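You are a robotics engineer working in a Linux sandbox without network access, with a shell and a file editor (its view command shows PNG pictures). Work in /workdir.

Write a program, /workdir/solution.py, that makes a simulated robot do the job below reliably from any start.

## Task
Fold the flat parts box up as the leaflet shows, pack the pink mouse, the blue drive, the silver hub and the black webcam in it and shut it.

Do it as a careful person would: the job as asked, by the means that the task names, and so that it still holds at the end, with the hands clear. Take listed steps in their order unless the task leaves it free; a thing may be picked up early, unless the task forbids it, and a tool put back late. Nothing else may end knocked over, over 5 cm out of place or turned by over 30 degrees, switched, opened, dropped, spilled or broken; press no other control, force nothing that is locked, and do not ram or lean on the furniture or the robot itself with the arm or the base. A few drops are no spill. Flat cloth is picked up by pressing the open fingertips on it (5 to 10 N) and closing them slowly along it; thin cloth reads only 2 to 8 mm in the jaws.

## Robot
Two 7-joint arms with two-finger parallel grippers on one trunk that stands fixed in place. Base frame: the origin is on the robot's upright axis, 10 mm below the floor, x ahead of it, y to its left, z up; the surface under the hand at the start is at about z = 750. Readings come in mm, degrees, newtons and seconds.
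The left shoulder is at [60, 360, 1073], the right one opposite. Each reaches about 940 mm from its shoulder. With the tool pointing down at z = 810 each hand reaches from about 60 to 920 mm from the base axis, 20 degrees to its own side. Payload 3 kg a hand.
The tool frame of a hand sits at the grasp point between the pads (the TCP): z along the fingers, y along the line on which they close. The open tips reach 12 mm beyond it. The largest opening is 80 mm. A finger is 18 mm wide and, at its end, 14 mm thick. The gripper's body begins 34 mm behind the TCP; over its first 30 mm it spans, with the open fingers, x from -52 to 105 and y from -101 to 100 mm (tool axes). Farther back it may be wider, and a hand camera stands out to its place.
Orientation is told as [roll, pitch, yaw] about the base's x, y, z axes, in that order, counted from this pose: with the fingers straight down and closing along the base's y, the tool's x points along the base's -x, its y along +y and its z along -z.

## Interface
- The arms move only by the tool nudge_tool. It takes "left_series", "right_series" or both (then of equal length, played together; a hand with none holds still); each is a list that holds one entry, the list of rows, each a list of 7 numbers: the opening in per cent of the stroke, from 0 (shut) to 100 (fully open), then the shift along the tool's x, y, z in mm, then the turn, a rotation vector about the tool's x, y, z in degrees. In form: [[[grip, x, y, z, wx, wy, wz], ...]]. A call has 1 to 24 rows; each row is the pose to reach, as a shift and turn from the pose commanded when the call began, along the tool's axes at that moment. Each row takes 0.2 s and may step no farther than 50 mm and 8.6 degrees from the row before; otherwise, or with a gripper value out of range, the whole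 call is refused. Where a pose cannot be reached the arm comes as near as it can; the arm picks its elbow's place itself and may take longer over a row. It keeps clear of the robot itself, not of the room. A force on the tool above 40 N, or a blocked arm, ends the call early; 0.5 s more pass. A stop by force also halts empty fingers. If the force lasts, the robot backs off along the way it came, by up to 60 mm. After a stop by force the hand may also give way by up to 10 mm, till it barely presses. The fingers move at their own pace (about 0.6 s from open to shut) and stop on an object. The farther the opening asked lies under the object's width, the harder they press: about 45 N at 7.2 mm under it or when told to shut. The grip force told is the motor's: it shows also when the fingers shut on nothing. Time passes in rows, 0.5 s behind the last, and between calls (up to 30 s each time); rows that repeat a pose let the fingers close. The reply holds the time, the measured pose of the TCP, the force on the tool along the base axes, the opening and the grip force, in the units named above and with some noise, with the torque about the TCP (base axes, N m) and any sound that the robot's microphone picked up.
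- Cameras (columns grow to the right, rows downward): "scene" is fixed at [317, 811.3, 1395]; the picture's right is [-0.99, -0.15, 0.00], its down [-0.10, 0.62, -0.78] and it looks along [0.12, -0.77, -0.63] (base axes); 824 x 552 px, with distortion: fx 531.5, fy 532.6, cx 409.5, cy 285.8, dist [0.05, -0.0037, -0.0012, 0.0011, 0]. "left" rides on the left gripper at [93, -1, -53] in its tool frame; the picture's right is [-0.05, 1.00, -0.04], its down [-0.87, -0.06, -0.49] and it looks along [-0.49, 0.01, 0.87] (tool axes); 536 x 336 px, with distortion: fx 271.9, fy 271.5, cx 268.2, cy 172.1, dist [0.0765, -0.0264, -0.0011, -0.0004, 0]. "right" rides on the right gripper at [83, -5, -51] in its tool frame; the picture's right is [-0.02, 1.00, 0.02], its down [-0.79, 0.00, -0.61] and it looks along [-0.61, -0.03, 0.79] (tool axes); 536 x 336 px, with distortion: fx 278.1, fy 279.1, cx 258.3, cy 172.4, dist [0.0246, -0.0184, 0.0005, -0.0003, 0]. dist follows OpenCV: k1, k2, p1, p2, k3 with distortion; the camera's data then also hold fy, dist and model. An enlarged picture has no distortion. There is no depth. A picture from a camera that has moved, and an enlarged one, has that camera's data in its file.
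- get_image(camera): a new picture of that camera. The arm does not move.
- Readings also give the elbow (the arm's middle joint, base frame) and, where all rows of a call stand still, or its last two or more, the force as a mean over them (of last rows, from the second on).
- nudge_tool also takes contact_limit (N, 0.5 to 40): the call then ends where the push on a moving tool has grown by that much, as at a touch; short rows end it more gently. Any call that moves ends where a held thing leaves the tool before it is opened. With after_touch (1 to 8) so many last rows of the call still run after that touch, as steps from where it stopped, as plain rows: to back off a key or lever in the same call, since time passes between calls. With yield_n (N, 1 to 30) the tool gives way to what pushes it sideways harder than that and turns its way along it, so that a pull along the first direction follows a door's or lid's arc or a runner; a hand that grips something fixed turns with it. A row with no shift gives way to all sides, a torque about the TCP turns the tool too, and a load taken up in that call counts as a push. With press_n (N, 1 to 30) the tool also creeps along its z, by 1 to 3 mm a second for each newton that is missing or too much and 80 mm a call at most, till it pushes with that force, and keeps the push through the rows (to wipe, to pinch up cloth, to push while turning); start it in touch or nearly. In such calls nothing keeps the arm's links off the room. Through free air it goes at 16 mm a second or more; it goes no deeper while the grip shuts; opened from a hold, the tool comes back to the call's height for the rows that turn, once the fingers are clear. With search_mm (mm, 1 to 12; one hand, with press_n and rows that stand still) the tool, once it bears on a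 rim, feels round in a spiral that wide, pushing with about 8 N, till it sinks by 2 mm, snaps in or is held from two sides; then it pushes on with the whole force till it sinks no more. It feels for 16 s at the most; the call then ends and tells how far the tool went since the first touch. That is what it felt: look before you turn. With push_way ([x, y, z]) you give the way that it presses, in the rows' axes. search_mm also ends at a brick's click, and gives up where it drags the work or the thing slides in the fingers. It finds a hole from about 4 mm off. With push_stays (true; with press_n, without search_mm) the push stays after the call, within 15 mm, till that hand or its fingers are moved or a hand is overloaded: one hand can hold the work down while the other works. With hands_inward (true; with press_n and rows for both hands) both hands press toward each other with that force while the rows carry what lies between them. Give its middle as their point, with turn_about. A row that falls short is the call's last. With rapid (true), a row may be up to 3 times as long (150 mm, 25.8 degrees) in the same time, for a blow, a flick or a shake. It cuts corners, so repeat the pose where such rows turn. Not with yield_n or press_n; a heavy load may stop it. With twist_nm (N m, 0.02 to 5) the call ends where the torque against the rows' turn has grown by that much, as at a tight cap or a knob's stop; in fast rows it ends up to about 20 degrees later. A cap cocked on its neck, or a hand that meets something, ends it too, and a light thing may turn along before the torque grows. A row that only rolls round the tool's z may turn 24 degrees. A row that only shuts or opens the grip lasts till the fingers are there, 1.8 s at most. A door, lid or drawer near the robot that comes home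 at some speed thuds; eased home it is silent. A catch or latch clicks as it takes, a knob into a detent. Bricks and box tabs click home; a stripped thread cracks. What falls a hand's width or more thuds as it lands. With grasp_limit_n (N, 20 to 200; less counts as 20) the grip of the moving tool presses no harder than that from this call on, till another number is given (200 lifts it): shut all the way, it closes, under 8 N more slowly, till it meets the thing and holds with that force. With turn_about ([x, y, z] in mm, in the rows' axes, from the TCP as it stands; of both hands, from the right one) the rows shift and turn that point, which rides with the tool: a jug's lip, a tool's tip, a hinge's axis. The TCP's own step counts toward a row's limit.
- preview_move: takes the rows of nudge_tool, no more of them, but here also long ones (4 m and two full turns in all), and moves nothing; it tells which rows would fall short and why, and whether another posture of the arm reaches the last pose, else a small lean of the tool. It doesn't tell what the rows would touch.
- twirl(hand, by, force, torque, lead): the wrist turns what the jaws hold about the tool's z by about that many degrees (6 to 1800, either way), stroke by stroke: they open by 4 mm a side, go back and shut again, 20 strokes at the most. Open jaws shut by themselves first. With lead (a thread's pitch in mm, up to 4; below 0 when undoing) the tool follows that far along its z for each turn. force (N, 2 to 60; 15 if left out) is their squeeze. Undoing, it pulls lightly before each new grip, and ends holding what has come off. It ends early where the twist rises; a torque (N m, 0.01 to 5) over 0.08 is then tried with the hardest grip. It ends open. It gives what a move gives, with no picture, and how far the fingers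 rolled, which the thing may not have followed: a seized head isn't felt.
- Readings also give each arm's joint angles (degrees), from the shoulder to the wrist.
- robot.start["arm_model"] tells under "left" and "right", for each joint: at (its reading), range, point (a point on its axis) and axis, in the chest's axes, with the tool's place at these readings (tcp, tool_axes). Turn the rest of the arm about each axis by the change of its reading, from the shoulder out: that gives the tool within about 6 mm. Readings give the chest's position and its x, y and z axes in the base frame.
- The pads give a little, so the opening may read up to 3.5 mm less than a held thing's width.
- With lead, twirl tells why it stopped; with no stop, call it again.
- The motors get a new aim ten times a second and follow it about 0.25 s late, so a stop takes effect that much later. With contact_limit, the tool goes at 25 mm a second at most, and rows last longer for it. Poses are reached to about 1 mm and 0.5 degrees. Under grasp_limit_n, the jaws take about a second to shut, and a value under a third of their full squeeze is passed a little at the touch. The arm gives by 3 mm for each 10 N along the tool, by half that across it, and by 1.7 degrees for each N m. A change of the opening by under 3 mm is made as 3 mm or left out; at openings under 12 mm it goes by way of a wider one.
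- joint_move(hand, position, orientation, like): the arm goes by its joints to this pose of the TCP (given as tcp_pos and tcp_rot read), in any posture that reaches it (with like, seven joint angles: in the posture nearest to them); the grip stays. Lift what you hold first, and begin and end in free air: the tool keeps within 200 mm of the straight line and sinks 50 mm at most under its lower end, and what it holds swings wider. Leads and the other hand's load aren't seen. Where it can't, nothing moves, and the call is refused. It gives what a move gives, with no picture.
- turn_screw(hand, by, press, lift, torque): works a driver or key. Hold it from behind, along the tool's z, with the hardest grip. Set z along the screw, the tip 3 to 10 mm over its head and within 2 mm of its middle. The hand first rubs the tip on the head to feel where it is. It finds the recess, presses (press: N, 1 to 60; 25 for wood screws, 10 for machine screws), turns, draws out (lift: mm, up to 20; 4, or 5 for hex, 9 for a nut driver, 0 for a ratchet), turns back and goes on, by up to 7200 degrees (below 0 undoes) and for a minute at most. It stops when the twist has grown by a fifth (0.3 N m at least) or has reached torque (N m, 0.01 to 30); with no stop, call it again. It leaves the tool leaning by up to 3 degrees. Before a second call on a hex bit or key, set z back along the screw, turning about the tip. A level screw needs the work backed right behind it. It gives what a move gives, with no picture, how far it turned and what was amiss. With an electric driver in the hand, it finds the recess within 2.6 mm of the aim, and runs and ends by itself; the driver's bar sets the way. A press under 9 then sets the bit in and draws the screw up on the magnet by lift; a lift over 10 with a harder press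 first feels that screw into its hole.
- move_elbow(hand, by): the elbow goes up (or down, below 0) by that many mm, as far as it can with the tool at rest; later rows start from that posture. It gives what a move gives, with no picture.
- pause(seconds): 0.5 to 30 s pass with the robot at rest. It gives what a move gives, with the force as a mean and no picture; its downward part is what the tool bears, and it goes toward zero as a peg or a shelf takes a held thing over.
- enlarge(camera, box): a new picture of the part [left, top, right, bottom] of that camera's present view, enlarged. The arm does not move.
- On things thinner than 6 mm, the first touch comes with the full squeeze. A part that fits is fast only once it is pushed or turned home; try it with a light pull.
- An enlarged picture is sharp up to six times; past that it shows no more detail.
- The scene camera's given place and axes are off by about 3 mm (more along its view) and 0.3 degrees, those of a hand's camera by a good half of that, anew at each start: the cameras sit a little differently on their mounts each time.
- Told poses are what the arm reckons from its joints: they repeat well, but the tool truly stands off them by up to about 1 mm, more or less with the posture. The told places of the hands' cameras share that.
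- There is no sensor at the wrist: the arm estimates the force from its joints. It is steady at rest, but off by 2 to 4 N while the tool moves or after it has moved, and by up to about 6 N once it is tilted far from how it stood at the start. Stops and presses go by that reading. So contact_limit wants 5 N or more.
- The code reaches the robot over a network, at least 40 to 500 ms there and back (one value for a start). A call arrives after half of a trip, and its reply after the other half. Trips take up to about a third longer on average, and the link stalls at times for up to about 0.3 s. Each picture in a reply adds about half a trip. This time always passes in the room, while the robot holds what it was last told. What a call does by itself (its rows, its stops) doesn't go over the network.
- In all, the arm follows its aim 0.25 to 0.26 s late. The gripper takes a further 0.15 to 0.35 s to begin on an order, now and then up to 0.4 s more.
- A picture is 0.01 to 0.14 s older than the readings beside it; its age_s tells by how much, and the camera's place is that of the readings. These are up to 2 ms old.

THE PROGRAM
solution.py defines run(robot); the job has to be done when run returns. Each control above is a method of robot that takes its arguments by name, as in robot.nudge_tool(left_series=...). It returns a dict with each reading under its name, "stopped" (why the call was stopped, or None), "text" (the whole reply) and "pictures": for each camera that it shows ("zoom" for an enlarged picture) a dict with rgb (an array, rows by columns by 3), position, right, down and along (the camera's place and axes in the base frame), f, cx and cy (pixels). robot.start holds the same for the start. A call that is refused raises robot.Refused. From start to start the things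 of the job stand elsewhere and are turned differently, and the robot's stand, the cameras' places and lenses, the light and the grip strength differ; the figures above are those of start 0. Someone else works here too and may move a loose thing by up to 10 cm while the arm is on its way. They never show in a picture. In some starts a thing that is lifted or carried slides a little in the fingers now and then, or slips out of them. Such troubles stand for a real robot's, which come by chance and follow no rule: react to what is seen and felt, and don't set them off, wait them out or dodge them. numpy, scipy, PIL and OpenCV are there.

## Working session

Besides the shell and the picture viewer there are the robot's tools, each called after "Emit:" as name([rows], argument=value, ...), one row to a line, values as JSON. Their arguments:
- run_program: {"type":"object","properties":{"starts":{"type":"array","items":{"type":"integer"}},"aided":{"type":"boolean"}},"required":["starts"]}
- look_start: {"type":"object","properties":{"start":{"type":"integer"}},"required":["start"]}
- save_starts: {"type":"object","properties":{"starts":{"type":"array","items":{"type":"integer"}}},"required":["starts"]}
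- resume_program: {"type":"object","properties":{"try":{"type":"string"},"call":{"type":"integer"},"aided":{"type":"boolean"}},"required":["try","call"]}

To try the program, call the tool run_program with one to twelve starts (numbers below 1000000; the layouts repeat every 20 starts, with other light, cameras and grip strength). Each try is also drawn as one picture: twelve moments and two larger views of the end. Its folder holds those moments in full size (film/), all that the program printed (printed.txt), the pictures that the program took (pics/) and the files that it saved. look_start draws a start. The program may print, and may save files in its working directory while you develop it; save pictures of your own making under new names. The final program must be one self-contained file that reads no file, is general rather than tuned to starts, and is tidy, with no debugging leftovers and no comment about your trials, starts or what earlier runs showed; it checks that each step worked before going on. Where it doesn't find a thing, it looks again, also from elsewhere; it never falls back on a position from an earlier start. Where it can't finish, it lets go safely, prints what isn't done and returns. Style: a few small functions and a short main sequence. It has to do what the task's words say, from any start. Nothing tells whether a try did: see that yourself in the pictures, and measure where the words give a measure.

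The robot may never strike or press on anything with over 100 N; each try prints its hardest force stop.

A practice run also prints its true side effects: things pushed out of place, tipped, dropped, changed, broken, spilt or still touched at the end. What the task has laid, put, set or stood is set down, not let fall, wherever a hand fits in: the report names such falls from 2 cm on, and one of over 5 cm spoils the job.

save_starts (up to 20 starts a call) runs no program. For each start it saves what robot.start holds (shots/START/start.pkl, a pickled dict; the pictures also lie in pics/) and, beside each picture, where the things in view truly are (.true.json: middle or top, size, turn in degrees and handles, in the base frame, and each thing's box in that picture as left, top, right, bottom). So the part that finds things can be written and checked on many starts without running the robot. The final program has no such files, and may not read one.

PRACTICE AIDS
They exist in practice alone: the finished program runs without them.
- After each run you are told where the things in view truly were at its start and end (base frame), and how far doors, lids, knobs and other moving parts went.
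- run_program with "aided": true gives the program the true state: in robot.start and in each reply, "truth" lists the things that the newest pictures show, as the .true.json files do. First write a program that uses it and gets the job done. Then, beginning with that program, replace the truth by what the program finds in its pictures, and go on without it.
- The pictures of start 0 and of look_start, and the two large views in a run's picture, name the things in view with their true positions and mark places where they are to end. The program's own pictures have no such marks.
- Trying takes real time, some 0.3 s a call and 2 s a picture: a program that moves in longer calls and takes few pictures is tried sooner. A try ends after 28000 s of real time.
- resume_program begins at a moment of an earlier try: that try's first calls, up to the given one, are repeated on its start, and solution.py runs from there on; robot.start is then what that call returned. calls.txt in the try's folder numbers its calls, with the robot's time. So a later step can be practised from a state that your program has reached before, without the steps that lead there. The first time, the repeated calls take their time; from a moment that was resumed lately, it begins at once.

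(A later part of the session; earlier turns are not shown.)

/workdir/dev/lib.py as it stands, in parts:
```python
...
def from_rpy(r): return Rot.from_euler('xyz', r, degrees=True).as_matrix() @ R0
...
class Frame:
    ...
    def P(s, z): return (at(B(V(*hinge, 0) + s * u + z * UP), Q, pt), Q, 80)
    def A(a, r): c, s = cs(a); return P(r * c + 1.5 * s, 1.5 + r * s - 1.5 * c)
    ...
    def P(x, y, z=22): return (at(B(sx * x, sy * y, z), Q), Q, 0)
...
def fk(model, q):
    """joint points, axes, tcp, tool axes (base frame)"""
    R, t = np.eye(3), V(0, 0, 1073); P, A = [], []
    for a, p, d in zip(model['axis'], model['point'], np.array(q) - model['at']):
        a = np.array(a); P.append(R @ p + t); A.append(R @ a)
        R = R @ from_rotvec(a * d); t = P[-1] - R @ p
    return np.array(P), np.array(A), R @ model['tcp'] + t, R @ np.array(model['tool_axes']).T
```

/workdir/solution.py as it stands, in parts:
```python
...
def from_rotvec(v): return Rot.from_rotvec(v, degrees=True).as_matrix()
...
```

```bash
cd /workdir; d=runs/012_start14; cut -c1-420 $d/printed.txt | head -3; cat > dev/arm.py <<'E'
import numpy as np
from scipy.spatial.transform import Rotation as Rot
def unit(v): return v / np.linalg.norm(v, axis=-1, keepdims=True)
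def balls(P, A, p, R, sgn, cam):
    S, E3, E, W, F = P[1], P[2], P[3], P[4], P[6]
    a2, a4, a6 = A[1], A[3], A[5]; f = A[4] * sgn; u = A[2] * sgn
    x, y, z = R.T; e = unit(F - W); K = W - 384 * f
    b = {}
    b['l2'] = [(S + 60 * a2, 62), (S - 60 * a2, 62), (S + 130 * u, 60)]
    b['l3'] = [(E3 - 80 * u, 58), (E + 55 * a4, 58), (E - 55 * a4, 58), (K + 90 * f, 58)]
    b['l5a'] = [(W - 220 * f, 58), (W - 175 * f + 45 * a6, 45)]
    b['l5b'] = [(W - k * f + m * a6, 34) for k, m in ((130, 72), (90, 82), (50, 88))]
    b['l5c'] = [(W + 82 * a6, 50), (W + 35 * a6, 50)]
    b['l6'] = [(W - 5 * a6, 50), (F - 38 * z, 48), (F, 48), (F + 35 * z, 47), (F + 72 * z, 47)]
    b['l7'] = [(F + 80 * z + 62 * y, 28)]
    b['hand'] = [(p - k * z + m * y, r) for k, r in ((85, 32), (55, 26)) for m in (-76, -38, 0, 38, 76)]
    b['blk'] = [(p - 60 * z - 30 * x, 25)]
    b['cam'] = [(p + R @ (cam + [0, 0, -8]), 24)]
    return b
E
cat > dev/chk.py <<'E'
import sys; sys.path.insert(0,'dev')
from lib import *; from arm import *
import pickle
s=pickle.load(open('shots/14/start.pkl','rb'))
for ql,qr,ex in json.load(open('runs/012_start14/meet.json')):
    bs=[]
    for n,q,sg in (('left',ql,-1),('right',qr,1)):
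        cam=from_rpy(s[n+'_tcp_rot']).T@(s['pictures'][n]['position']-s[n+'_tcp_pos'])
        bs.append(balls(*fk(s['arm_model'][n],q),sg,cam))
    D=sorted((round(min(np.linalg.norm(p-q)-r-t for p,r in u for q,t in v)),a,b) for a,u in bs[0].items() for b,v in bs[1].items())
    print(D[:3],[e[:25]+e[-32:-15] for e in ex if not e.startswith('stops so')])
E
python3 dev/chk.py
```

```text
[[6.3, -2.2, 3.4, 152.2, 0.4, 29.9, -88.2], [21.4, 16.5, 24.3, 127.7, -11.4, 37.9, -28.1]]
{'stopped': None, 'text': 'right hand would fall short: row 2 (row 2: the arm would meet the other arm; short by 95.0 mm and 0.0 degrees; no clear posture reaches the last pose from here; it does with the tool turned by [30.0, -4.0, 0.0] degrees about the base axes)', 'right hand would fall short': 'row 2 (row 2: the arm would meet the other arm; short by 95.0 mm and 0.0 degrees; no clear posture reaches the last pos
{'stopped': None, 'text': 'every row is in reach', 'every row is in reach': '', 'truth': [{'name': 'flat parts box', 'centre': [458.0, 160.0, 745.0], 'size': [203.0, 163.0, 3.0], 'yaw': -8.0, 'tilt': 0, 'foot_top_z': [743.0, 746.0]}, {'name': 'pink mouse', 'centre': [379.0, -285.0, 759.0], 'size': [54.0, 91.0, 31.0], 'yaw': -151.0, 'tilt': 0, 'foot_top_z': [743.0, 774.0]}, {'name': 'flat parts box inside', 'top': [45
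[(-9, 'hand', 'hand'), (8, 'hand', 'l6'), (20, 'hand', 'blk')] ['right hand out of reach, short by 7.0 mm a']
[(5, 'blk', 'blk'), (8, 'l6', 'blk'), (8, 'l6', 'l6')] ['right hand out of reach, hort by 12.0 mm a']
[(-8, 'hand', 'l6'), (-5, 'hand', 'hand'), (-3, 'hand', 'blk')] ['right hand out of reach, hort by 15.0 mm a']
[(32, 'hand', 'blk'), (36, 'blk', 'hand'), (38, 'hand', 'l6')] ['right hand out of reach, short by 7.0 mm a']
[(-15, 'l6', 'l7'), (-8, 'l6', 'hand'), (-3, 'blk', 'hand')] []
[(-3, 'hand', 'hand'), (13, 'hand', 'l7'), (36, 'hand', 'l6')] ['stopped in row 18 (right ded pose is now t']
[(10, 'hand', 'blk'), (17, 'hand', 'l6'), (34, 'hand', 'hand')] ['right hand out of reach, hort by 15.0 mm a']
[(1, 'blk', 'hand'), (7, 'l6', 'l7'), (8, 'l6', 'hand')] ['stopped in row 21 (left hded pose is now t']
[(23, 'blk', 'hand'), (29, 'l6', 'hand'), (46, 'hand', 'hand')] ['right hand out of reach, hort by 15.0 mm a']
[(-8, 'hand', 'hand'), (-6, 'l6', 'hand'), (-3, 'l7', 'l7')] ['stopped in row 21 (left hded pose is now t']
[(-9, 'l6', 'l7'), (-3, 'l6', 'hand'), (-2, 'blk', 'hand')] ['stopped in row 19 (right ded pose is now t']
[(31, 'hand', 'hand'), (41, 'l6', 'hand'), (43, 'hand', 'l6')] ['right hand out of reach, short by 6.0 mm a']
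[(7, 'hand', 'blk'), (8, 'hand', 'l6'), (28, 'hand', 'hand')] ['right hand out of reach, short by 6.0 mm a']
[(1, 'hand', 'blk'), (9, 'hand', 'l6'), (29, 'hand', 'hand')] ['right hand out of reach, short by 9.0 mm a', 'stopped in row 18 (left hded pose is now t']
[(0, 'l6', 'l7'), (2, 'blk', 'hand'), (10, 'blk', 'l7')] ['stopped in row 19 (left hded pose is now t']
[(-8, 'hand', 'l6'), (-3, 'hand', 'hand'), (3, 'hand', 'blk')] ['stopped in row 17 (right ded pose is now t']
[(16, 'l6', 'l6'), (17, 'blk', 'blk'), (20, 'l6', 'blk')] ['right hand out of reach, short by 4.0 mm a']
[(2, 'hand', 'blk'), (7, 'hand', 'l6'), (28, 'hand', 'hand')] ['right hand out of reach, short by 4.0 mm a']
[(48, 'blk', 'hand'), (56, 'l6', 'hand'), (70, 'l6', 'l6')] ['right hand out of reach, hort by 10.0 mm a']
[(0, 'hand', 'hand'), (48, 'l6', 'hand'), (52, 'hand', 'l6')] ['right hand out of reach, short by 9.0 mm a']
[(-14, 'l6', 'l7'), (-7, 'l6', 'hand'), (-4, 'hand', 'hand')] ['right hand out of reach, hort by 10.0 mm a']
```

```bash
cd /workdir
mkdir -p src; cat > src/10_geometry.py <<'E'
"""Fold the flat parts box, pack the four things in it and shut it.

Lengths are in mm and angles in degrees. The box frame has its origin on the table under the
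middle of the box's floor, y toward the lid and z up.
"""
from collections import namedtuple
from itertools import product

import cv2
import numpy as np
from scipy import ndimage
from scipy.optimize import least_squares
from scipy.spatial.distance import cdist
from scipy.spatial.transform import Rotation


class Trouble(Exception):
    """A step did not work out."""


# ---------------------------------------------------------------- geometry

def vec(*values):
    return np.array(values, float)


X, Y, UP = np.eye(3)
TOOL_DOWN = np.diag([-1.0, 1.0, -1.0])
Pose = namedtuple("Pose", "p R gap")


def turn(axis, angle):
    return Rotation.from_rotvec(np.multiply.outer(angle, axis), degrees=True).as_matrix()


def heading(angle):
    return vec(np.cos(np.radians(angle)), np.sin(np.radians(angle)), 0)


def azimuth(v):
    return np.degrees(np.arctan2(v[..., 1], v[..., 0]))


def norm(v):
    return np.linalg.norm(v, axis=-1)


def along(corners, spacing):
    """Points along the line through the corners."""
    corners = np.asarray(corners, float)
    return np.vstack([np.linspace(a, b, int(norm(b - a) / spacing) + 2)
                      for a, b in zip(corners, corners[1:])])


def box_distance(points, low, high):
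    """Signed distance of points from an axis-aligned box."""
    out = np.maximum(np.subtract(low, points), np.subtract(points, high))
    return norm(np.maximum(out, 0)) + np.minimum(out.max(-1), 0)


class Frame:
    """A place on the table with a turn about the vertical."""

    def __init__(self, origin, yaw):
        self.origin, self.yaw, self.R = np.array(origin, float), yaw, turn(UP, yaw)

    def to_base(self, points):
        return np.asarray(points, float) @ self.R.T + self.origin

    def to_local(self, points):
        return (np.asarray(points, float) - self.origin) @ self.R

    def tool(self, camera, lean=0, toward=0):
        """Tool axes: fingers down, camera toward one azimuth, wrist leaning toward another."""
        return self.R @ turn(heading(toward + 90), lean) @ turn(UP, camera - 180) @ TOOL_DOWN

    def pose(self, point, R, gap, side=None):
        """Pose with the middle of the fingertips at the point, or, with a side (an azimuth),
        the gripping edge of the fingertip on that side."""
        y = 0 if side is None else gap / 2 * np.sign(R[:, 1] @ self.R @ heading(side))
        return Pose(self.to_base(point) - R @ vec(0, y, TIP), R, gap)


def shifted(pose, by):
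    return pose._replace(p=pose.p + by)


E
cat > src/20_blank.py <<'E'
# ---------------------------------------------------------------- the blank

CARD = 3.0
Panel = namedtuple("Panel", "parent outward hinge outline")


def mirrored(half):
    return half + [(-x, y) for x, y in reversed(half)]


def cut_blank():
    """The panels as they lie flat: parent, azimuth away from it, place of the crease, outline."""
    panels = {
        "floor": Panel(None, 0, 0, mirrored([(101.5, -81.5), (101.5, 81.5)])),
        "front wall": Panel("floor", -90, 81.5, mirrored([(102.5, -126.5), (102.5, -81.5)])),
        "wall top": Panel("front wall", -90, 126.5, mirrored([(98.5, -133.3), (98.5, -126.5)])),
        "inner wall": Panel("wall top", -90, 133.3, mirrored([(95.5, -175.3), (98.5, -133.3)])),
        "back wall": Panel("floor", 90, 81.5, mirrored([(101, 81.5), (101, 126.5)])),
        "lid": Panel("back wall", 90, 126.5, mirrored([(97.2, 126.5), (97.2, 279.3)])),
        "flap": Panel("lid", 90, 279.3, mirrored([(91.5, 279.3), (80, 315.5)])),
    }
    for side, sign, outward in (("right", 1, 0), ("left", -1, 180)):
        for name, parent, way, hinge, outline in (
            ("side", "floor", outward, 101.5,
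             [(101.5, -78.3), (146.5, -78.3), (146.5, 78.3), (101.5, 78.3)]),
            ("back ear", f"{side} side", 90, 78.3,
             [(104, 78.3), (144.5, 78.3), (144.5, 110), (134.5, 130), (104, 130)]),
            ("front ear", f"{side} side", -90, 78.3,
             [(104, -136.5), (134, -136.5), (144, -116), (144, -78.3), (104, -78.3)]),
            ("wing", "lid", outward, 97.2,
             [(97.2, 131.5), (106, 134), (118, 146), (133.2, 172), (133.2, 258), (97.2, 272)]),
        ):
            panels[f"{side} {name}"] = Panel(parent, way, hinge,
                                             [(sign * x, y) for x, y in outline][::sign])
    return panels


PANELS = cut_blank()


def folded(name, angles, points=None):
    """Where points of a panel (its outline if none are given) are at these crease angles."""
    points = np.array(PANELS[name].outline if points is None else points, float)
    if points.shape[1] == 2:
        points = np.column_stack([points, np.full(len(points), CARD / 2)])
    while (panel := PANELS[name]).parent:
        pivot = heading(panel.outward) * panel.hinge + UP * CARD / 2
        points = (points - pivot) @ turn(heading(panel.outward - 90), angles.get(name, 0)).T + pivot
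        name = panel.parent
    return points


def standing_edges(*states):
    """Points on all card edges that are off the table in any of these states."""
    outlines = [folded(name, angles) for angles in states for name in PANELS]
    points = np.vstack([along([*corners, corners[0]], 10) for corners in outlines])
    return np.unique(points[points[:, 2] > 2 * CARD].round(), axis=0)


E
cat > src/30_arm.py <<'E'
# ---------------------------------------------------------------- the arms

TIP = 12.0
OPEN = 80.0
HAND_BOXES = [((-22, -101, -60), (22, 101, -34)), ((-32, -101, -140), (32, 101, -60)),
              ((-52, -40, -80), (-20, 40, -40)), ((20, -12, -95), (80, 12, -55))]


class Arm:
    """One arm: a model of its links, and the calls that move it."""

    def __init__(self, robot, name):
        self.robot, self.name, self.reply = robot, name, robot.start
        self.model = {key: np.array(value) for key, value in robot.start["arm_model"][name].items()}
        self.chest = vec(*robot.start["chest position"])
        self.shoulder = self.chest + self.model["point"][0]
        self.sign = self.model["axis"][0][2]
        self.aim = self.measured()
        self.camera = (robot.start["pictures"][name]["position"] - self.aim.p) @ self.aim.R

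    def read(self, key):
        return np.array(self.reply[f"{self.name}_{key}"], float)

    def measured(self):
        R = Rotation.from_euler("xyz", self.read("tcp_rot"), degrees=True).as_matrix() @ TOOL_DOWN
        return Pose(self.read("tcp_pos"), R, float(self.read("finger_gap")))

    def joints(self):
        return self.read("joint angles")

    def links(self, q):
        """Joint points, joint axes, tool place and tool axes for rows of joint angles."""
        R, shift, points, axes = np.tile(np.eye(3), (len(q), 1, 1)), self.chest, [], []
        model = self.model
        for axis, point, angle in zip(model["axis"], model["point"], (q - model["at"]).T):
            points.append(R @ point + shift)
            axes.append(R @ axis)
            R = R @ turn(axis, angle)
            shift = points[-1] - R @ point
        return np.array(points), np.array(axes), R @ model["tcp"] + shift, R @ model["tool_axes"].T

    def solve(self, poses, swivel=5.0):
        """Joint angles for the poses, and the degrees to spare before a joint's limit."""
        p, R = np.array([pose.p for pose in poses]), np.array([pose.R for pose in poses])
        q = np.tile(vec(0, 15, 0, 120, 0, 50, 0), (len(p), 1))
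        bearing = azimuth(p - 200 * R[:, :, 2] - self.shoulder)
        q[:, 0], q[:, 2] = self.sign * bearing - 0.8 * swivel, swivel
        q[:, 6] = self.sign * (bearing - azimuth(R[:, :, 0]) + 180)
        free = [0, 1, 3, 4, 5, 6]
        for _ in range(12):
            points, axes, at, now = self.links(q)
            error = np.hstack([(p - at) / 300, np.cross(now, R, axis=1).sum(2) / 2])
            J = np.dstack([np.cross(axes, at - points) / 300, axes])[free].transpose(1, 0, 2)
            step = np.linalg.solve(J @ J.transpose(0, 2, 1) + 1e-4 * np.eye(6), J @ error[..., None])
            q[:, free] += np.degrees(step[..., 0] / np.maximum(1, 2 * np.abs(step).max(1)))
        q[:, 6] = (q[:, 6] + 225) % 360 - 225
        low, high = self.model["range"].T
        low = np.maximum(low, (-180, -180, -180, 35, -100, 5, -360))  # short of singular postures
        spare = np.minimum(q - low, high - q).min(1)
        return q, np.where(norm(error) < 0.003, spare, -90)

    def balls(self, q):
        """The arm as balls (centres, radii): first its foot, last its hand."""
        (_, shoulder, _, elbow, wrist, _, flange), axes, p, R = self.links(np.atleast_2d(q))
        x, y, z = R.transpose(2, 0, 1)
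        upper, fore = self.sign * axes[2], self.sign * axes[4]
        balls = [(shoulder - UP * d, r) for d, r in ((290, 90), (200, 68), (120, 64))]
        balls += [(shoulder + axes[1] * d, 62) for d in (-60, 60)]
        balls += [(shoulder + upper * d, 60) for d in (130, 235)]
        balls += [(elbow + axes[3] * d, 58) for d in (-55, 55)]
        balls += [(wrist - fore * d + axes[5] * s, r) for d, s, r in (
            (295, 0, 58), (220, 0, 58), (175, 45, 45), (130, 72, 35), (90, 82, 35), (50, 88, 36),
            (0, 82, 50), (0, 35, 50), (0, -5, 50))]
        balls += [(flange + z * d, 48) for d in (-38, 0, 36, 72)]
        balls += [(p - z * d + y * s, r) for d, r in ((120, 30), (88, 34), (58, 27))
                  for s in (-77, -38, 0, 38, 77)]
        balls += [(p - z * 62 - x * 28 + y * s, 27) for s in (-25, 25)]
        balls += [(p + R @ (self.camera - (3, 0, 8)), 26)]
        return np.stack([ball[0] for ball in balls], 1), vec(*[ball[1] for ball in balls])

    def hand_clearance(self, poses, points, fingers=True):
        """For each pose, the least distance between the hand and the points."""
        if not len(points):
            return np.full(len(poses), np.inf)
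        boxes = HAND_BOXES + [(self.camera - (22, 18, 26), self.camera + (15, 18, 10))]
        gaps = []
        for pose in poses:
            local = (points - pose.p) @ pose.R
            parts = [box_distance(local, *box) for box in boxes]
            if fingers:
                local[:, 1] = np.abs(local[:, 1]) - pose.gap / 2
                parts += [box_distance(local, (-9, 0, -7), (9, 13, TIP)),
                          box_distance(local, (-10, 4, -16), (10, 20, -7)),
                          box_distance(local, (-11, 8, -34), (11, 26, -16))]
            gaps.append(np.min(parts))
        return np.array(gaps)

    def jump(self, pose, q):
        """Go to the pose by the joints."""
        angles = Rotation.from_matrix(pose.R @ TOOL_DOWN).as_euler("xyz", degrees=True)
        try:
            self.reply = self.robot.joint_move(hand=self.name, position=pose.p.tolist(),
                                               orientation=angles.tolist(), like=q.tolist())
        except self.robot.Refused as refusal:
            raise Trouble(f"the {self.name} arm finds no way: {refusal}") from None
        self.aim = pose._replace(gap=self.aim.gap)
        self.check()

    def move(self, *poses, step=30, settle=0, **options):
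        """Go through the poses in straight lines, at most step mm a row."""
        path = [self.aim]
        for pose in poses:
            last = path[-1]
            swing = Rotation.from_matrix(last.R.T @ pose.R).as_rotvec(degrees=True)
            count = int(max(norm(pose.p - last.p) / step, norm(swing) / 6)) + 1
            path += [Pose(last.p + (pose.p - last.p) * t, last.R @ turn(swing, t), pose.gap)
                     for t in np.arange(1, count + 1) / count]
        path = path[1:] + path[-1:] * settle
        for first in range(0, len(path), 24):
            part, (p, R, _) = path[first:first + 24], self.aim
            rows = [[np.clip(100 * pose.gap / OPEN, 0, 100), *(pose.p - p) @ R,
                     *Rotation.from_matrix(R.T @ pose.R).as_rotvec(degrees=True)] for pose in part]
            self.reply = self.robot.nudge_tool(**{f"{self.name}_series": [np.array(rows).tolist()]},
                                               **options)
            self.aim = part[-1]
            self.check()

    def check(self):
        problem = self.reply["stopped"] or "out of reach" in self.reply["text"] and "out of reach"
        if problem:
            self.sync()
            raise Trouble(f"the {self.name} arm: {problem}")

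    def sync(self):
        """Take the measured pose as the commanded one; right only in free air."""
        self.aim = self.measured()._replace(gap=self.aim.gap)

    def grip(self, gap, **options):
        self.move(self.aim._replace(gap=gap), settle=1, **options)

    def press(self, way, force, *poses, **options):
        """Push that way (base axes) with that force while going through the poses."""
        self.move(*poses, press_n=force, push_way=(way @ self.aim.R).tolist(), **options)

    def back_off(self, *shifts, step=20):
        """Leave a contact by these shifts, one after the other."""
        self.move(*[shifted(self.aim, by) for by in np.cumsum(shifts, 0)], step=step)
        self.sync()


E
cat > src/40_plan.py <<'E'
# ---------------------------------------------------------------- keeping clear

LEAFLET_HALF, LEAFLET_HEIGHT, LEAFLET_SLOPE = 210.0, 265.0, 54.0
ARM_MARGIN, LEAFLET_MARGIN, AMPLE = 22.0, 8.0, 20.0
HOVER = 85.0


class Cell:
    """The two arms and what is known about the table."""

    def __init__(self, robot):
        self.robot = robot
        self.arms = self.left, self.right = Arm(robot, "left"), Arm(robot, "right")
        self.box = None      # Frame
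        self.angles = {}     # crease angles by panel
        self.leaflet = None  # Frame at the middle of its lower edge, x pointing into it
        self.things = {}     # loose things by name

    def other(self, arm):
        return self.right if arm is self.left else self.left

    def obstacles(self, *states, but=None):
        """Points on the loose things and on the card, as it is and in the given states."""
        card = standing_edges(self.angles, *[{**self.angles, **state} for state in states])
        things = [thing.points() for name, thing in self.things.items() if name != but]
        return np.vstack([self.box.to_base(card), *things])


def leaflet_distance(cell, points):
    x, y, z = np.moveaxis(cell.leaflet.to_local(points), -1, 0)
    cos, sin, _ = heading(LEAFLET_SLOPE)
    face = np.maximum.reduce([z * cos - x * sin, z - LEAFLET_HEIGHT, -x])
    beside = np.abs(y) - LEAFLET_HALF
    return np.where(beside > 0, np.hypot(np.maximum(face, 0), beside), face)


def room(cell, arm, q, others=None):
    """For rows of joint angles, the mm to spare from the leaflet, the table, the arm's own
    foot and the other arm in the given postures."""
    centres, radii = arm.balls(q)
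    spare = [leaflet_distance(cell, centres) - radii - LEAFLET_MARGIN,
             2 * (centres[:, 3:, 2] - radii[3:] - cell.box.origin[2])]
    spare += [norm(centres[:, 15:] - centres[:, [k]]) - radii[15:] - radii[k] - 10 for k in range(5)]
    if others is not None:
        theirs, their_radii = cell.other(arm).balls(others)
        for posture in theirs:
            apart = (cdist(centres.reshape(-1, 3), posture) - their_radii).min(1)
            spare.append(apart.reshape(len(centres), -1) - radii - ARM_MARGIN)
    return np.min([part.min(1) for part in spare], 0)


def ease(cell, arm, poses, others=None, swivel=5.0):
    """Joint angles for the poses, and how well each is reached: below 0 it is not."""
    q, spare = arm.solve(poses, swivel)
    return q, np.minimum(room(cell, arm, q, others), 3 * (spare - 2))


def travel(cell, arm, pose, q=None):
    """Take the hand through free air to the pose, by a detour if the direct way is tight."""
    start, end = arm.joints(), arm.solve([pose])[0][0] if q is None else q
    floor = min(arm.aim.p[2], pose.p[2]) - 12

    def clearance(a, b):
        t = np.linspace(0, 1, 13)[:, None, None]
        path = (a * (1 - t) + b * t).reshape(-1, 7)
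        spare = np.minimum(room(cell, arm, path, cell.other(arm).joints()),
                           2 * (arm.links(path)[2][:, 2] - floor))
        return spare.reshape(13, -1)

    direct = clearance(start, end)
    enough = min(direct[0, 0], direct[-1, 0], AMPLE) - 3
    if direct.min() < enough:
        middle = Rotation.from_matrix(arm.links(np.linspace(start, end, 5))[3]).as_matrix()
        detours = [Pose(p + vec(dx, -arm.sign * dy, dz), R, pose.gap)
                   for p, R in product((arm.aim.p, pose.p), middle)
                   for dx, dy, dz in product((-80, 0, 80), (0, 70, 160), (20, 110))]
        via, spare = arm.solve(detours)
        spare = np.minimum.reduce([clearance(start, via).min(0), clearance(via, end).min(0), 3 * spare])
        best = np.argmax(np.minimum(spare, enough) - (norm(via - start) + norm(via - end)) / 200)
        if max(spare[best], direct.min()) < min(enough, -8):
            raise Trouble(f"the {arm.name} arm has no clear way")
        if spare[best] > direct.min():
            arm.jump(detours[best], via[best])
    arm.jump(pose, end)
    if pose.gap != arm.aim.gap:
        arm.grip(pose.gap)


def rise(cell, arm, height=HOVER):
    """Lift the fingertips straight up to that height over the table."""
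    missing = cell.box.origin[2] + height + TIP - arm.measured().p[2]
    if missing > 3:
        arm.back_off(UP * (missing + 8))


def stand_by(cell, arm):
    """Take the arm to its own side, out of the other one's way."""
    rise(cell, arm)
    bearing = -arm.sign * 12
    place = Frame((*arm.shoulder[:2], cell.box.origin[2]), bearing)
    travel(cell, arm, place.pose((420, 0, 240), place.tool(180), arm.aim.gap))


def hovering(cell, pose):
    return shifted(pose, UP * max(0, cell.box.origin[2] + HOVER + TIP - pose.p[2]))


def plan_hold(cell, ways, spots, sweep):
    """Choose one of the ways (arm, poses, cost) to do a fold, and a pose in which the other hand
    presses the card down at one of the spots meanwhile: (way's index, pose, joints, mm to spare)."""
    box, obstacles, best, holds = cell.box, cell.obstacles(*sweep), (-np.inf,), {}
    for index, (arm, poses, cost) in enumerate(ways):
        poses = [hovering(cell, poses[0]), *poses, hovering(cell, poses[-1])]
        path, spare = ease(cell, arm, poses)
        spare = min(spare.min(), AMPLE, 90 - np.ptp(path[:, 6]))
        if spare - cost <= max(best[0], -AMPLE - cost):
            continue
        holder = cell.other(arm)
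        if holder not in holds:
            holds[holder] = hold_poses(cell, holder, spots, obstacles)
        options, q, their_spare, their_cost = holds[holder]
        if not options:
            continue
        both = np.minimum.reduce([their_spare, room(cell, holder, q, path), np.full(len(q), spare)])
        lever = norm(np.array([option.p for option in options]) - poses[1].p) / 40
        score = both - cost - their_cost - lever
        k = np.argmax(score)
        if score[k] > best[0]:
            best = (score[k], index, options[k], q[k], both[k])
    if len(best) == 1 or best[-1] < -8:
        raise Trouble("the hands find no room for a fold")
    return best[1:]


def hold_poses(cell, arm, spots, obstacles):
    """The poses in which the open hand can press on the spots, with joints, room and cost."""
    box = cell.box
    grid = list(product(spots, range(0, 360, 15), (-40, -25, -12, 0, 12, 22)))
    poses = [box.pose((*spot, CARD + abs(lean) / 9), box.tool(camera, lean, camera), OPEN)
             for spot, camera, lean in grid]
    free = 5 * (arm.hand_clearance(poses, obstacles) - 1.5)
    keep = np.repeat(np.flatnonzero(free > 0), 2)
    swivel = np.resize((5.0, -35.0), len(keep))
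    q, spare = ease(cell, arm, [poses[k] for k in keep], swivel=swivel)
    cost = np.abs([grid[k][2] for k in keep]) / 12 + np.abs(swivel) / 20
    good = spare > -8
    return ([poses[k] for k in keep[good]], q[good], np.minimum(spare, free[keep])[good], cost[good])


def hold_down(cell, ways, spots, sweep):
    """Press the card down with one hand and bring the other over the start of the best of the
    ways; returns that way's index."""
    index, pose, q, _ = plan_hold(cell, ways, spots, sweep)
    arm, poses, _ = ways[index]
    holder = cell.other(arm)
    stand_by(cell, arm)
    above = hovering(cell, pose)
    travel(cell, holder, above, holder.solve([above], q[2])[0][0])
    holder.move(shifted(pose, UP * 5), step=20)
    holder.press(-UP, 25, settle=9, push_stays=True)
    travel(cell, arm, hovering(cell, poses[0]))
    return index


E
cat > src/60_fold.py <<'E'
# ---------------------------------------------------------------- folding

FLOOR_SPOTS = list(product((-40, -10, 10, 40), (-55, -30, 0, 30, 62)))
LID_SPOTS = list(product((-35, 0, 35), (145, 175, 205, 235, 260)))


class Crease:
    """Poses for the finger that folds a flat panel up; the other finger stays over the card."""

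    def __init__(self, box, name, width, station, flip):
        self.box, self.panel, self.width = box, PANELS[name], width
        self.out = heading(self.panel.outward)
        self.origin = self.out * self.panel.hinge + np.abs(self.out[[1, 0, 2]]) * station
        self.R = box.tool(self.panel.outward + flip, 2.7, self.panel.outward)

    def at(self, out, height):
        return self.box.pose(self.origin + self.out * out + UP * height, self.R, OPEN,
                             self.panel.outward)

    def arc(self, angle, radius):
        """The fingertip on the panel's outer face when that stands at this angle."""
        cos, sin, _ = heading(angle)
        return self.at(radius * cos + CARD / 2 * sin, radius * sin + CARD / 2 * (1 - cos))


def lift_edge(arm, crease, rise_to):
    """Set the finger on the table beside the panel's edge, push on the edge and take it up."""
    inward = -crease.box.R @ crease.out
    arm.move(crease.at(crease.width + 6, 8), step=20)
    arm.move(crease.at(crease.width + 6, -2.5), step=3, settle=1)
    sunk = arm.measured().p[2] - arm.aim.p[2]
    arm.move(shifted(arm.aim, UP * (sunk - 0.3) + inward * 2))
    arm.press(inward, 8, settle=7)
    log('edge %.1f' % sunk, arm)
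    start = crease.arc(0, crease.width).p
    arm.press(inward, 7, *[shifted(arm.aim, crease.arc(angle, crease.width).p - start)
                           for angle in np.linspace(0, rise_to, 15)[1:]])
    log('lifted', arm)
    arm.back_off(-inward * 0.5 * crease.width)


def fold_panel(cell, name, width, stations, spots, angle):
    """Lift a flat panel off the table and bend it over to that angle; it springs part way back."""
    radius = width - 12
    options = [(arm, Crease(cell.box, name, width, station, flip))
               for arm, station, flip in product(cell.arms, stations, (90, -90))]
    ways = [(arm, [crease.at(width + 8, 0), crease.arc(90, radius), crease.arc(angle, radius)], 0)
            for arm, crease in options]
    sweep = [{name: a} for a in np.linspace(60, angle, 6)]
    arm, crease = options[hold_down(cell, ways, spots, sweep)]
    lift_edge(arm, crease, 55)
    log(' off', arm)
    arm.move(crease.at(width + 8, 5), step=15)
    arm.move(*[crease.arc(a, radius) for a in np.linspace(12, angle, 16)], step=8, settle=1)
    log('bent', arm)
    arm.move(*[crease.arc(a, radius + 3) for a in np.linspace(angle - 10, 50, 6)],
             crease.at(30, HOVER), step=20)
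    log(' off', arm)
    stand_by(cell, arm)
    rise(cell, cell.other(arm))


def fold_ear(cell, name):
    """Sweep the shut fingers round the end of a standing side to bend its ear well inward."""
    sign = vec(1 if "right" in name else -1, 1 if "back" in name else -1, 1)
    track = sign * [(140, 113, 22), (90, 115, 22), (72, 95, 22), (76, 60, 22)]
    leave = sign * [(66, 90, 22), (66, 112, 40), (66, 112, HOVER)]
    options = [(arm, cell.box.tool(camera)) for arm, camera in product(cell.arms, range(0, 360, 90))]
    ways = [(arm, [cell.box.pose(point, R, 0) for point in track], 0) for arm, R in options]
    index = hold_down(cell, ways, FLOOR_SPOTS, [{name: a} for a in (60, 90, 120, 150)])
    arm, R = options[index]
    arm.move(ways[index][1][0], step=20)
    arm.move(*ways[index][1], step=8)
    log('ear', arm)
    arm.move(*[cell.box.pose(point, R, 0) for point in leave], step=20)
    log(' off', arm)
    stand_by(cell, arm)
    rise(cell, cell.other(arm))


E
python3 - <<'E'
import numpy as np,pickle
P=np.load('/workdir/dev/poses.npy')
open('/workdir/dev/hooks.py','w').write('''
# ======== DEV HOOKS
import time
np.set_printoptions(precision=1, suppress=True, linewidth=200)
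POSES = '''+repr(P.round(2).tolist())+'''
MODEL = '''+repr(pickle.load(open('/workdir/shots/0/start.pkl','rb'))['arm_model'])+'''
DEV = {'T': {}, 'fresh': set(), 'n': 0}
class Spy:
    def __init__(s, robot):
        s.r = robot; s.Refused = robot.Refused; s.start = dict(robot.start); s.note(robot.start)
        if 'arm_model' not in s.start or 'left' not in s.start['pictures']:
            s.start = s.pause(seconds=0.5); s.start['arm_model'] = MODEL
            s.start['pictures'] = {c: s.get_image(camera=c)['pictures'][c] for c in ('left', 'right', 'scene')}
    def note(s, r):
        if r.get('truth'): DEV['fresh'] = set()
        for t in r.get('truth') or []:
            n = t['name'].replace('flat parts box ', '').replace('lid wing', 'wing').replace('lid flap', 'flap'); DEV['T'][n] = t; DEV['fresh'].add(n)
        for l in r['text'].split('\\n'):
            if l.startswith(('sound', 'stopped in')) or 'out of reach' in l: print('   #%d' % DEV['n'], l[:170])
        return r
    def __getattr__(s, k):
        def call(**kw):
            DEV['n'] += 1
            return s.note(getattr(s.r, k)(**kw))
        return call
def state(all=False):
    T = DEV['T']; b = T.get('flat parts box')
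    if not b: return ''
    return f"box {b['centre'][0]:.0f},{b['centre'][1]:.0f},{b['yaw']:.0f}" + (f" TILT{b['tilt']} " if b['tilt'] else ' ') + ' '.join(''.join(w[0] for w in n.split()) + f"={t['now']:.0f}" for n, t in sorted(T.items()) if 'now' in t and (all or abs(t['now'] - DEV.setdefault('shown', {}).get(n, 0)) > 1.5) and not DEV.setdefault('shown', {}).update({n: t['now']}))
def log(tag, arm):
    B = DEV['cell'].box; m = arm.measured()
    print('#%d' % DEV['n'], tag, arm.name[0], B.to_local(m.p + m.R[:, 2] * TIP).round(), 'F', (arm.read('contact_force') @ B.R).round(), 'g%.0f' % m.gap, state())
def true_box():
    b = DEV['T']['flat parts box']
    for x, y, z, a in POSES:
        if abs(x - b['centre'][0]) < .8 and abs(y - b['centre'][1]) < .8 and abs(a - b['yaw']) < .7: return Frame((x, y, z - 1.5), a)
    return Frame((*b['centre'][:2], b['foot_top_z'][0]), b['yaw'])
def true_look(cell):
    cell.box = true_box(); cell.angles.update({n: t['now'] for n, t in DEV['T'].items() if 'now' in t})
    l = DEV['T'].get('box leaflet')
    if l: cell.leaflet = Frame(vec(*l['centre'][:2], l['foot_top_z'][0]) - 96.5 * heading(l['yaw'] + 90), l['yaw'] + 90)
_plan_hold = plan_hold
def plan_hold(cell, ways, spots, sweep):
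    t = time.time(); r = _plan_hold(cell, ways, spots, sweep); w = ways[r[0]]; B = cell.box
    print('plan', w[0].name[0], B.to_local(w[1][0].p).round(), 'cam%.0f' % azimuth(w[1][0].R[:, 0] @ B.R), '| hold', B.to_local(r[1].p).round(), 'cam%.0f' % azimuth(r[1].R[:, 0] @ B.R), 'lean%.0f' % np.degrees(np.arcsin(-r[1].R[2, 0])), 'sw%.0f' % r[2][2], 'spare %.0f' % r[3], '%.1fs' % (time.time() - t))
    return r
def begin(robot):
    cell = DEV['cell'] = Cell(Spy(robot)); return cell
''')
E
cat > dev/mk.sh <<'E'
#!/bin/bash
cat /workdir/src/*.py /workdir/dev/hooks.py - > /workdir/solution.py
E
dev/mk.sh <<'E'
def run(robot):
    cell = begin(robot); true_look(cell)
    for n in ('left side', 'right side'):
        fold_panel(cell, n, 45, (-50, 0, 50), FLOOR_SPOTS, 138); true_look(cell)
    for n in ('left back ear', 'right back ear', 'left front ear', 'right front ear'):
        fold_ear(cell, n); true_look(cell)
    for a in cell.arms: stand_by(cell, a)
    cell.robot.get_image(camera='scene'); print(DEV['n'], state(True))
E
```

```text
(no output)
```

Emit:
run_program(starts=[14], aided=true)

```text
start 14: the program crashed; ended at 0 s after 0 calls; force stops 0; side effects: none; picture: runs/013_start14/film.png
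truly, at the start (base frame, mm): flat parts box middle [458.0, 160.0, 745.0], turned -8.0 degrees; pink mouse middle [379.0, -285.0, 759.0], turned -151.0 degrees; flat parts box inside top [459.0, 162.0, 746.0], turned -8.0 degrees; blue drive middle [465.0, -179.0, 752.0], turned 73.0 degrees; silver hub middle [340.0, -162.0, 752.0], turned 83.0 degrees; black webcam middle [654.0, -156.0, 756.0], turned 141.0 degrees; box leaflet middle [772.0, 241.0, 876.0], turned -85.0 degrees; flat parts box right side middle [581.0, 143.0, 745.0], turned to 0.0 degrees (shut 90.0, open 0.0); flat parts box right back ear middle [596.0, 246.0, 745.0], turned to 0.0 degrees (shut 90.0, open 0.0); flat parts box right front ear middle [566.0, 37.0, 745.0], turned to -0.0 degrees (shut 90.0, open 0.0); flat parts box back wall middle [473.0, 263.0, 745.0], turned to -0.0 degrees (shut 90.0, open 0.0); flat parts box front wall middle [444.0, 57.0, 745.0], turned to -0.0 degrees (shut 90.0, open 0.0); flat parts box right lid wing middle [600.0, 348.0, 745.0], turned to 0.0 degrees (shut 90.0, open 0.0); flat parts box wall top middle [440.0, 31.0, 745.0], turned to -0.0 degrees (shut 90.0, open 0.0); flat parts box inner wall middle [437.0, 6.0, 745.0], turned to 0.0 degrees (shut 90.0, open 0.0); flat parts box lid middle [487.0, 361.0, 745.0], turned to 0.0 degrees (shut 90.0, open 0.0)
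truly, at the end (base frame, mm): flat parts box middle [458.0, 160.0, 745.0], turned -8.0 degrees; pink mouse middle [379.0, -285.0, 759.0], turned -151.0 degrees; flat parts box inside top [459.0, 162.0, 746.0], turned -8.0 degrees; blue drive middle [465.0, -179.0, 752.0], turned 73.0 degrees; silver hub middle [340.0, -162.0, 752.0], turned 83.0 degrees; black webcam middle [654.0, -156.0, 756.0], turned 141.0 degrees; box leaflet middle [772.0, 241.0, 876.0], turned -85.0 degrees; flat parts box right side middle [581.0, 143.0, 745.0], turned to 0.0 degrees (shut 90.0, open 0.0); flat parts box right back ear middle [596.0, 246.0, 745.0], turned to 0.0 degrees (shut 90.0, open 0.0); flat parts box right front ear middle [566.0, 37.0, 745.0], turned to -0.0 degrees (shut 90.0, open 0.0); flat parts box back wall middle [473.0, 263.0, 745.0], turned to -0.0 degrees (shut 90.0, open 0.0); flat parts box front wall middle [444.0, 57.0, 745.0], turned to -0.0 degrees (shut 90.0, open 0.0); flat parts box right lid wing middle [600.0, 348.0, 745.0], turned to 0.0 degrees (shut 90.0, open 0.0); flat parts box wall top middle [440.0, 31.0, 745.0], turned to -0.0 degrees (shut 90.0, open 0.0); flat parts box inner wall middle [437.0, 6.0, 745.0], turned to 0.0 degrees (shut 90.0, open 0.0); flat parts box lid middle [487.0, 361.0, 745.0], turned to 0.0 degrees (shut 90.0, open 0.0)
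truly, parts that move: flat parts box right side turns from 90 (shut) to 0 (open) degrees: 0 at the start, 0 to 0 on the way, 0 at the end; flat parts box right back ear turns from 90 (shut) to 0 (open) degrees: 0 at the start, 0 to 0 on the way, 0 at the end; flat parts box right front ear turns from 90 (shut) to 0 (open) degrees: -0 at the start, -0 to -0 on the way, -0 at the end; flat parts box back wall turns from 90 (shut) to 0 (open) degrees: -0 at the start, -0 to -0 on the way, -0 at the end; flat parts box front wall turns from 90 (shut) to 0 (open) degrees: -0 at the start, -0 to -0 on the way, -0 at the end; flat parts box right lid wing turns from 90 (shut) to 0 (open) degrees: 0 at the start, 0 to 0 on the way, 0 at the end; flat parts box wall top turns from 90 (shut) to 0 (open) degrees: -0 at the start, -0 to -0 on the way, -0 at the end; flat parts box inner wall turns from 90 (shut) to 0 (open) degrees: 0 at the start, 0 to 0 on the way, 0 at the end
Traceback (most recent call last):
  File "solution.py", line 592, in run
    fold_panel(cell, n, 45, (-50, 0, 50), FLOOR_SPOTS, 138); true_look(cell)
    ~~~~~~~~~~^^^^^^^^^^^^^^^^^^^^^^^^^^^^^^^^^^^^^^^^^^^^^
  File "solution.py", line 510, in fold_panel
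    arm, crease = options[hold_down(cell, ways, spots, sweep)]
                          ~~~~~~~~~^^^^^^^^^^^^^^^^^^^^^^^^^^
  File "solution.py", line 449, in hold_down
    index, pose, q, _ = plan_hold(cell, ways, spots, sweep)
                        ~~~~~~~~~^^^^^^^^^^^^^^^^^^^^^^^^^^
  File "solution.py", line 584, in plan_hold
    t = time.time(); r = _plan_hold(cell, ways, spots, sweep); w = ways[r[0]]; B = cell.box
                         ~~~~~~~~~~^^^^^^^^^^^^^^^^^^^^^^^^^^
  File "solution.py", line 427, in plan_hold
    raise Trouble("the hands find no room for a fold")
<run_path>.Trouble: the hands find no room for a fold
```

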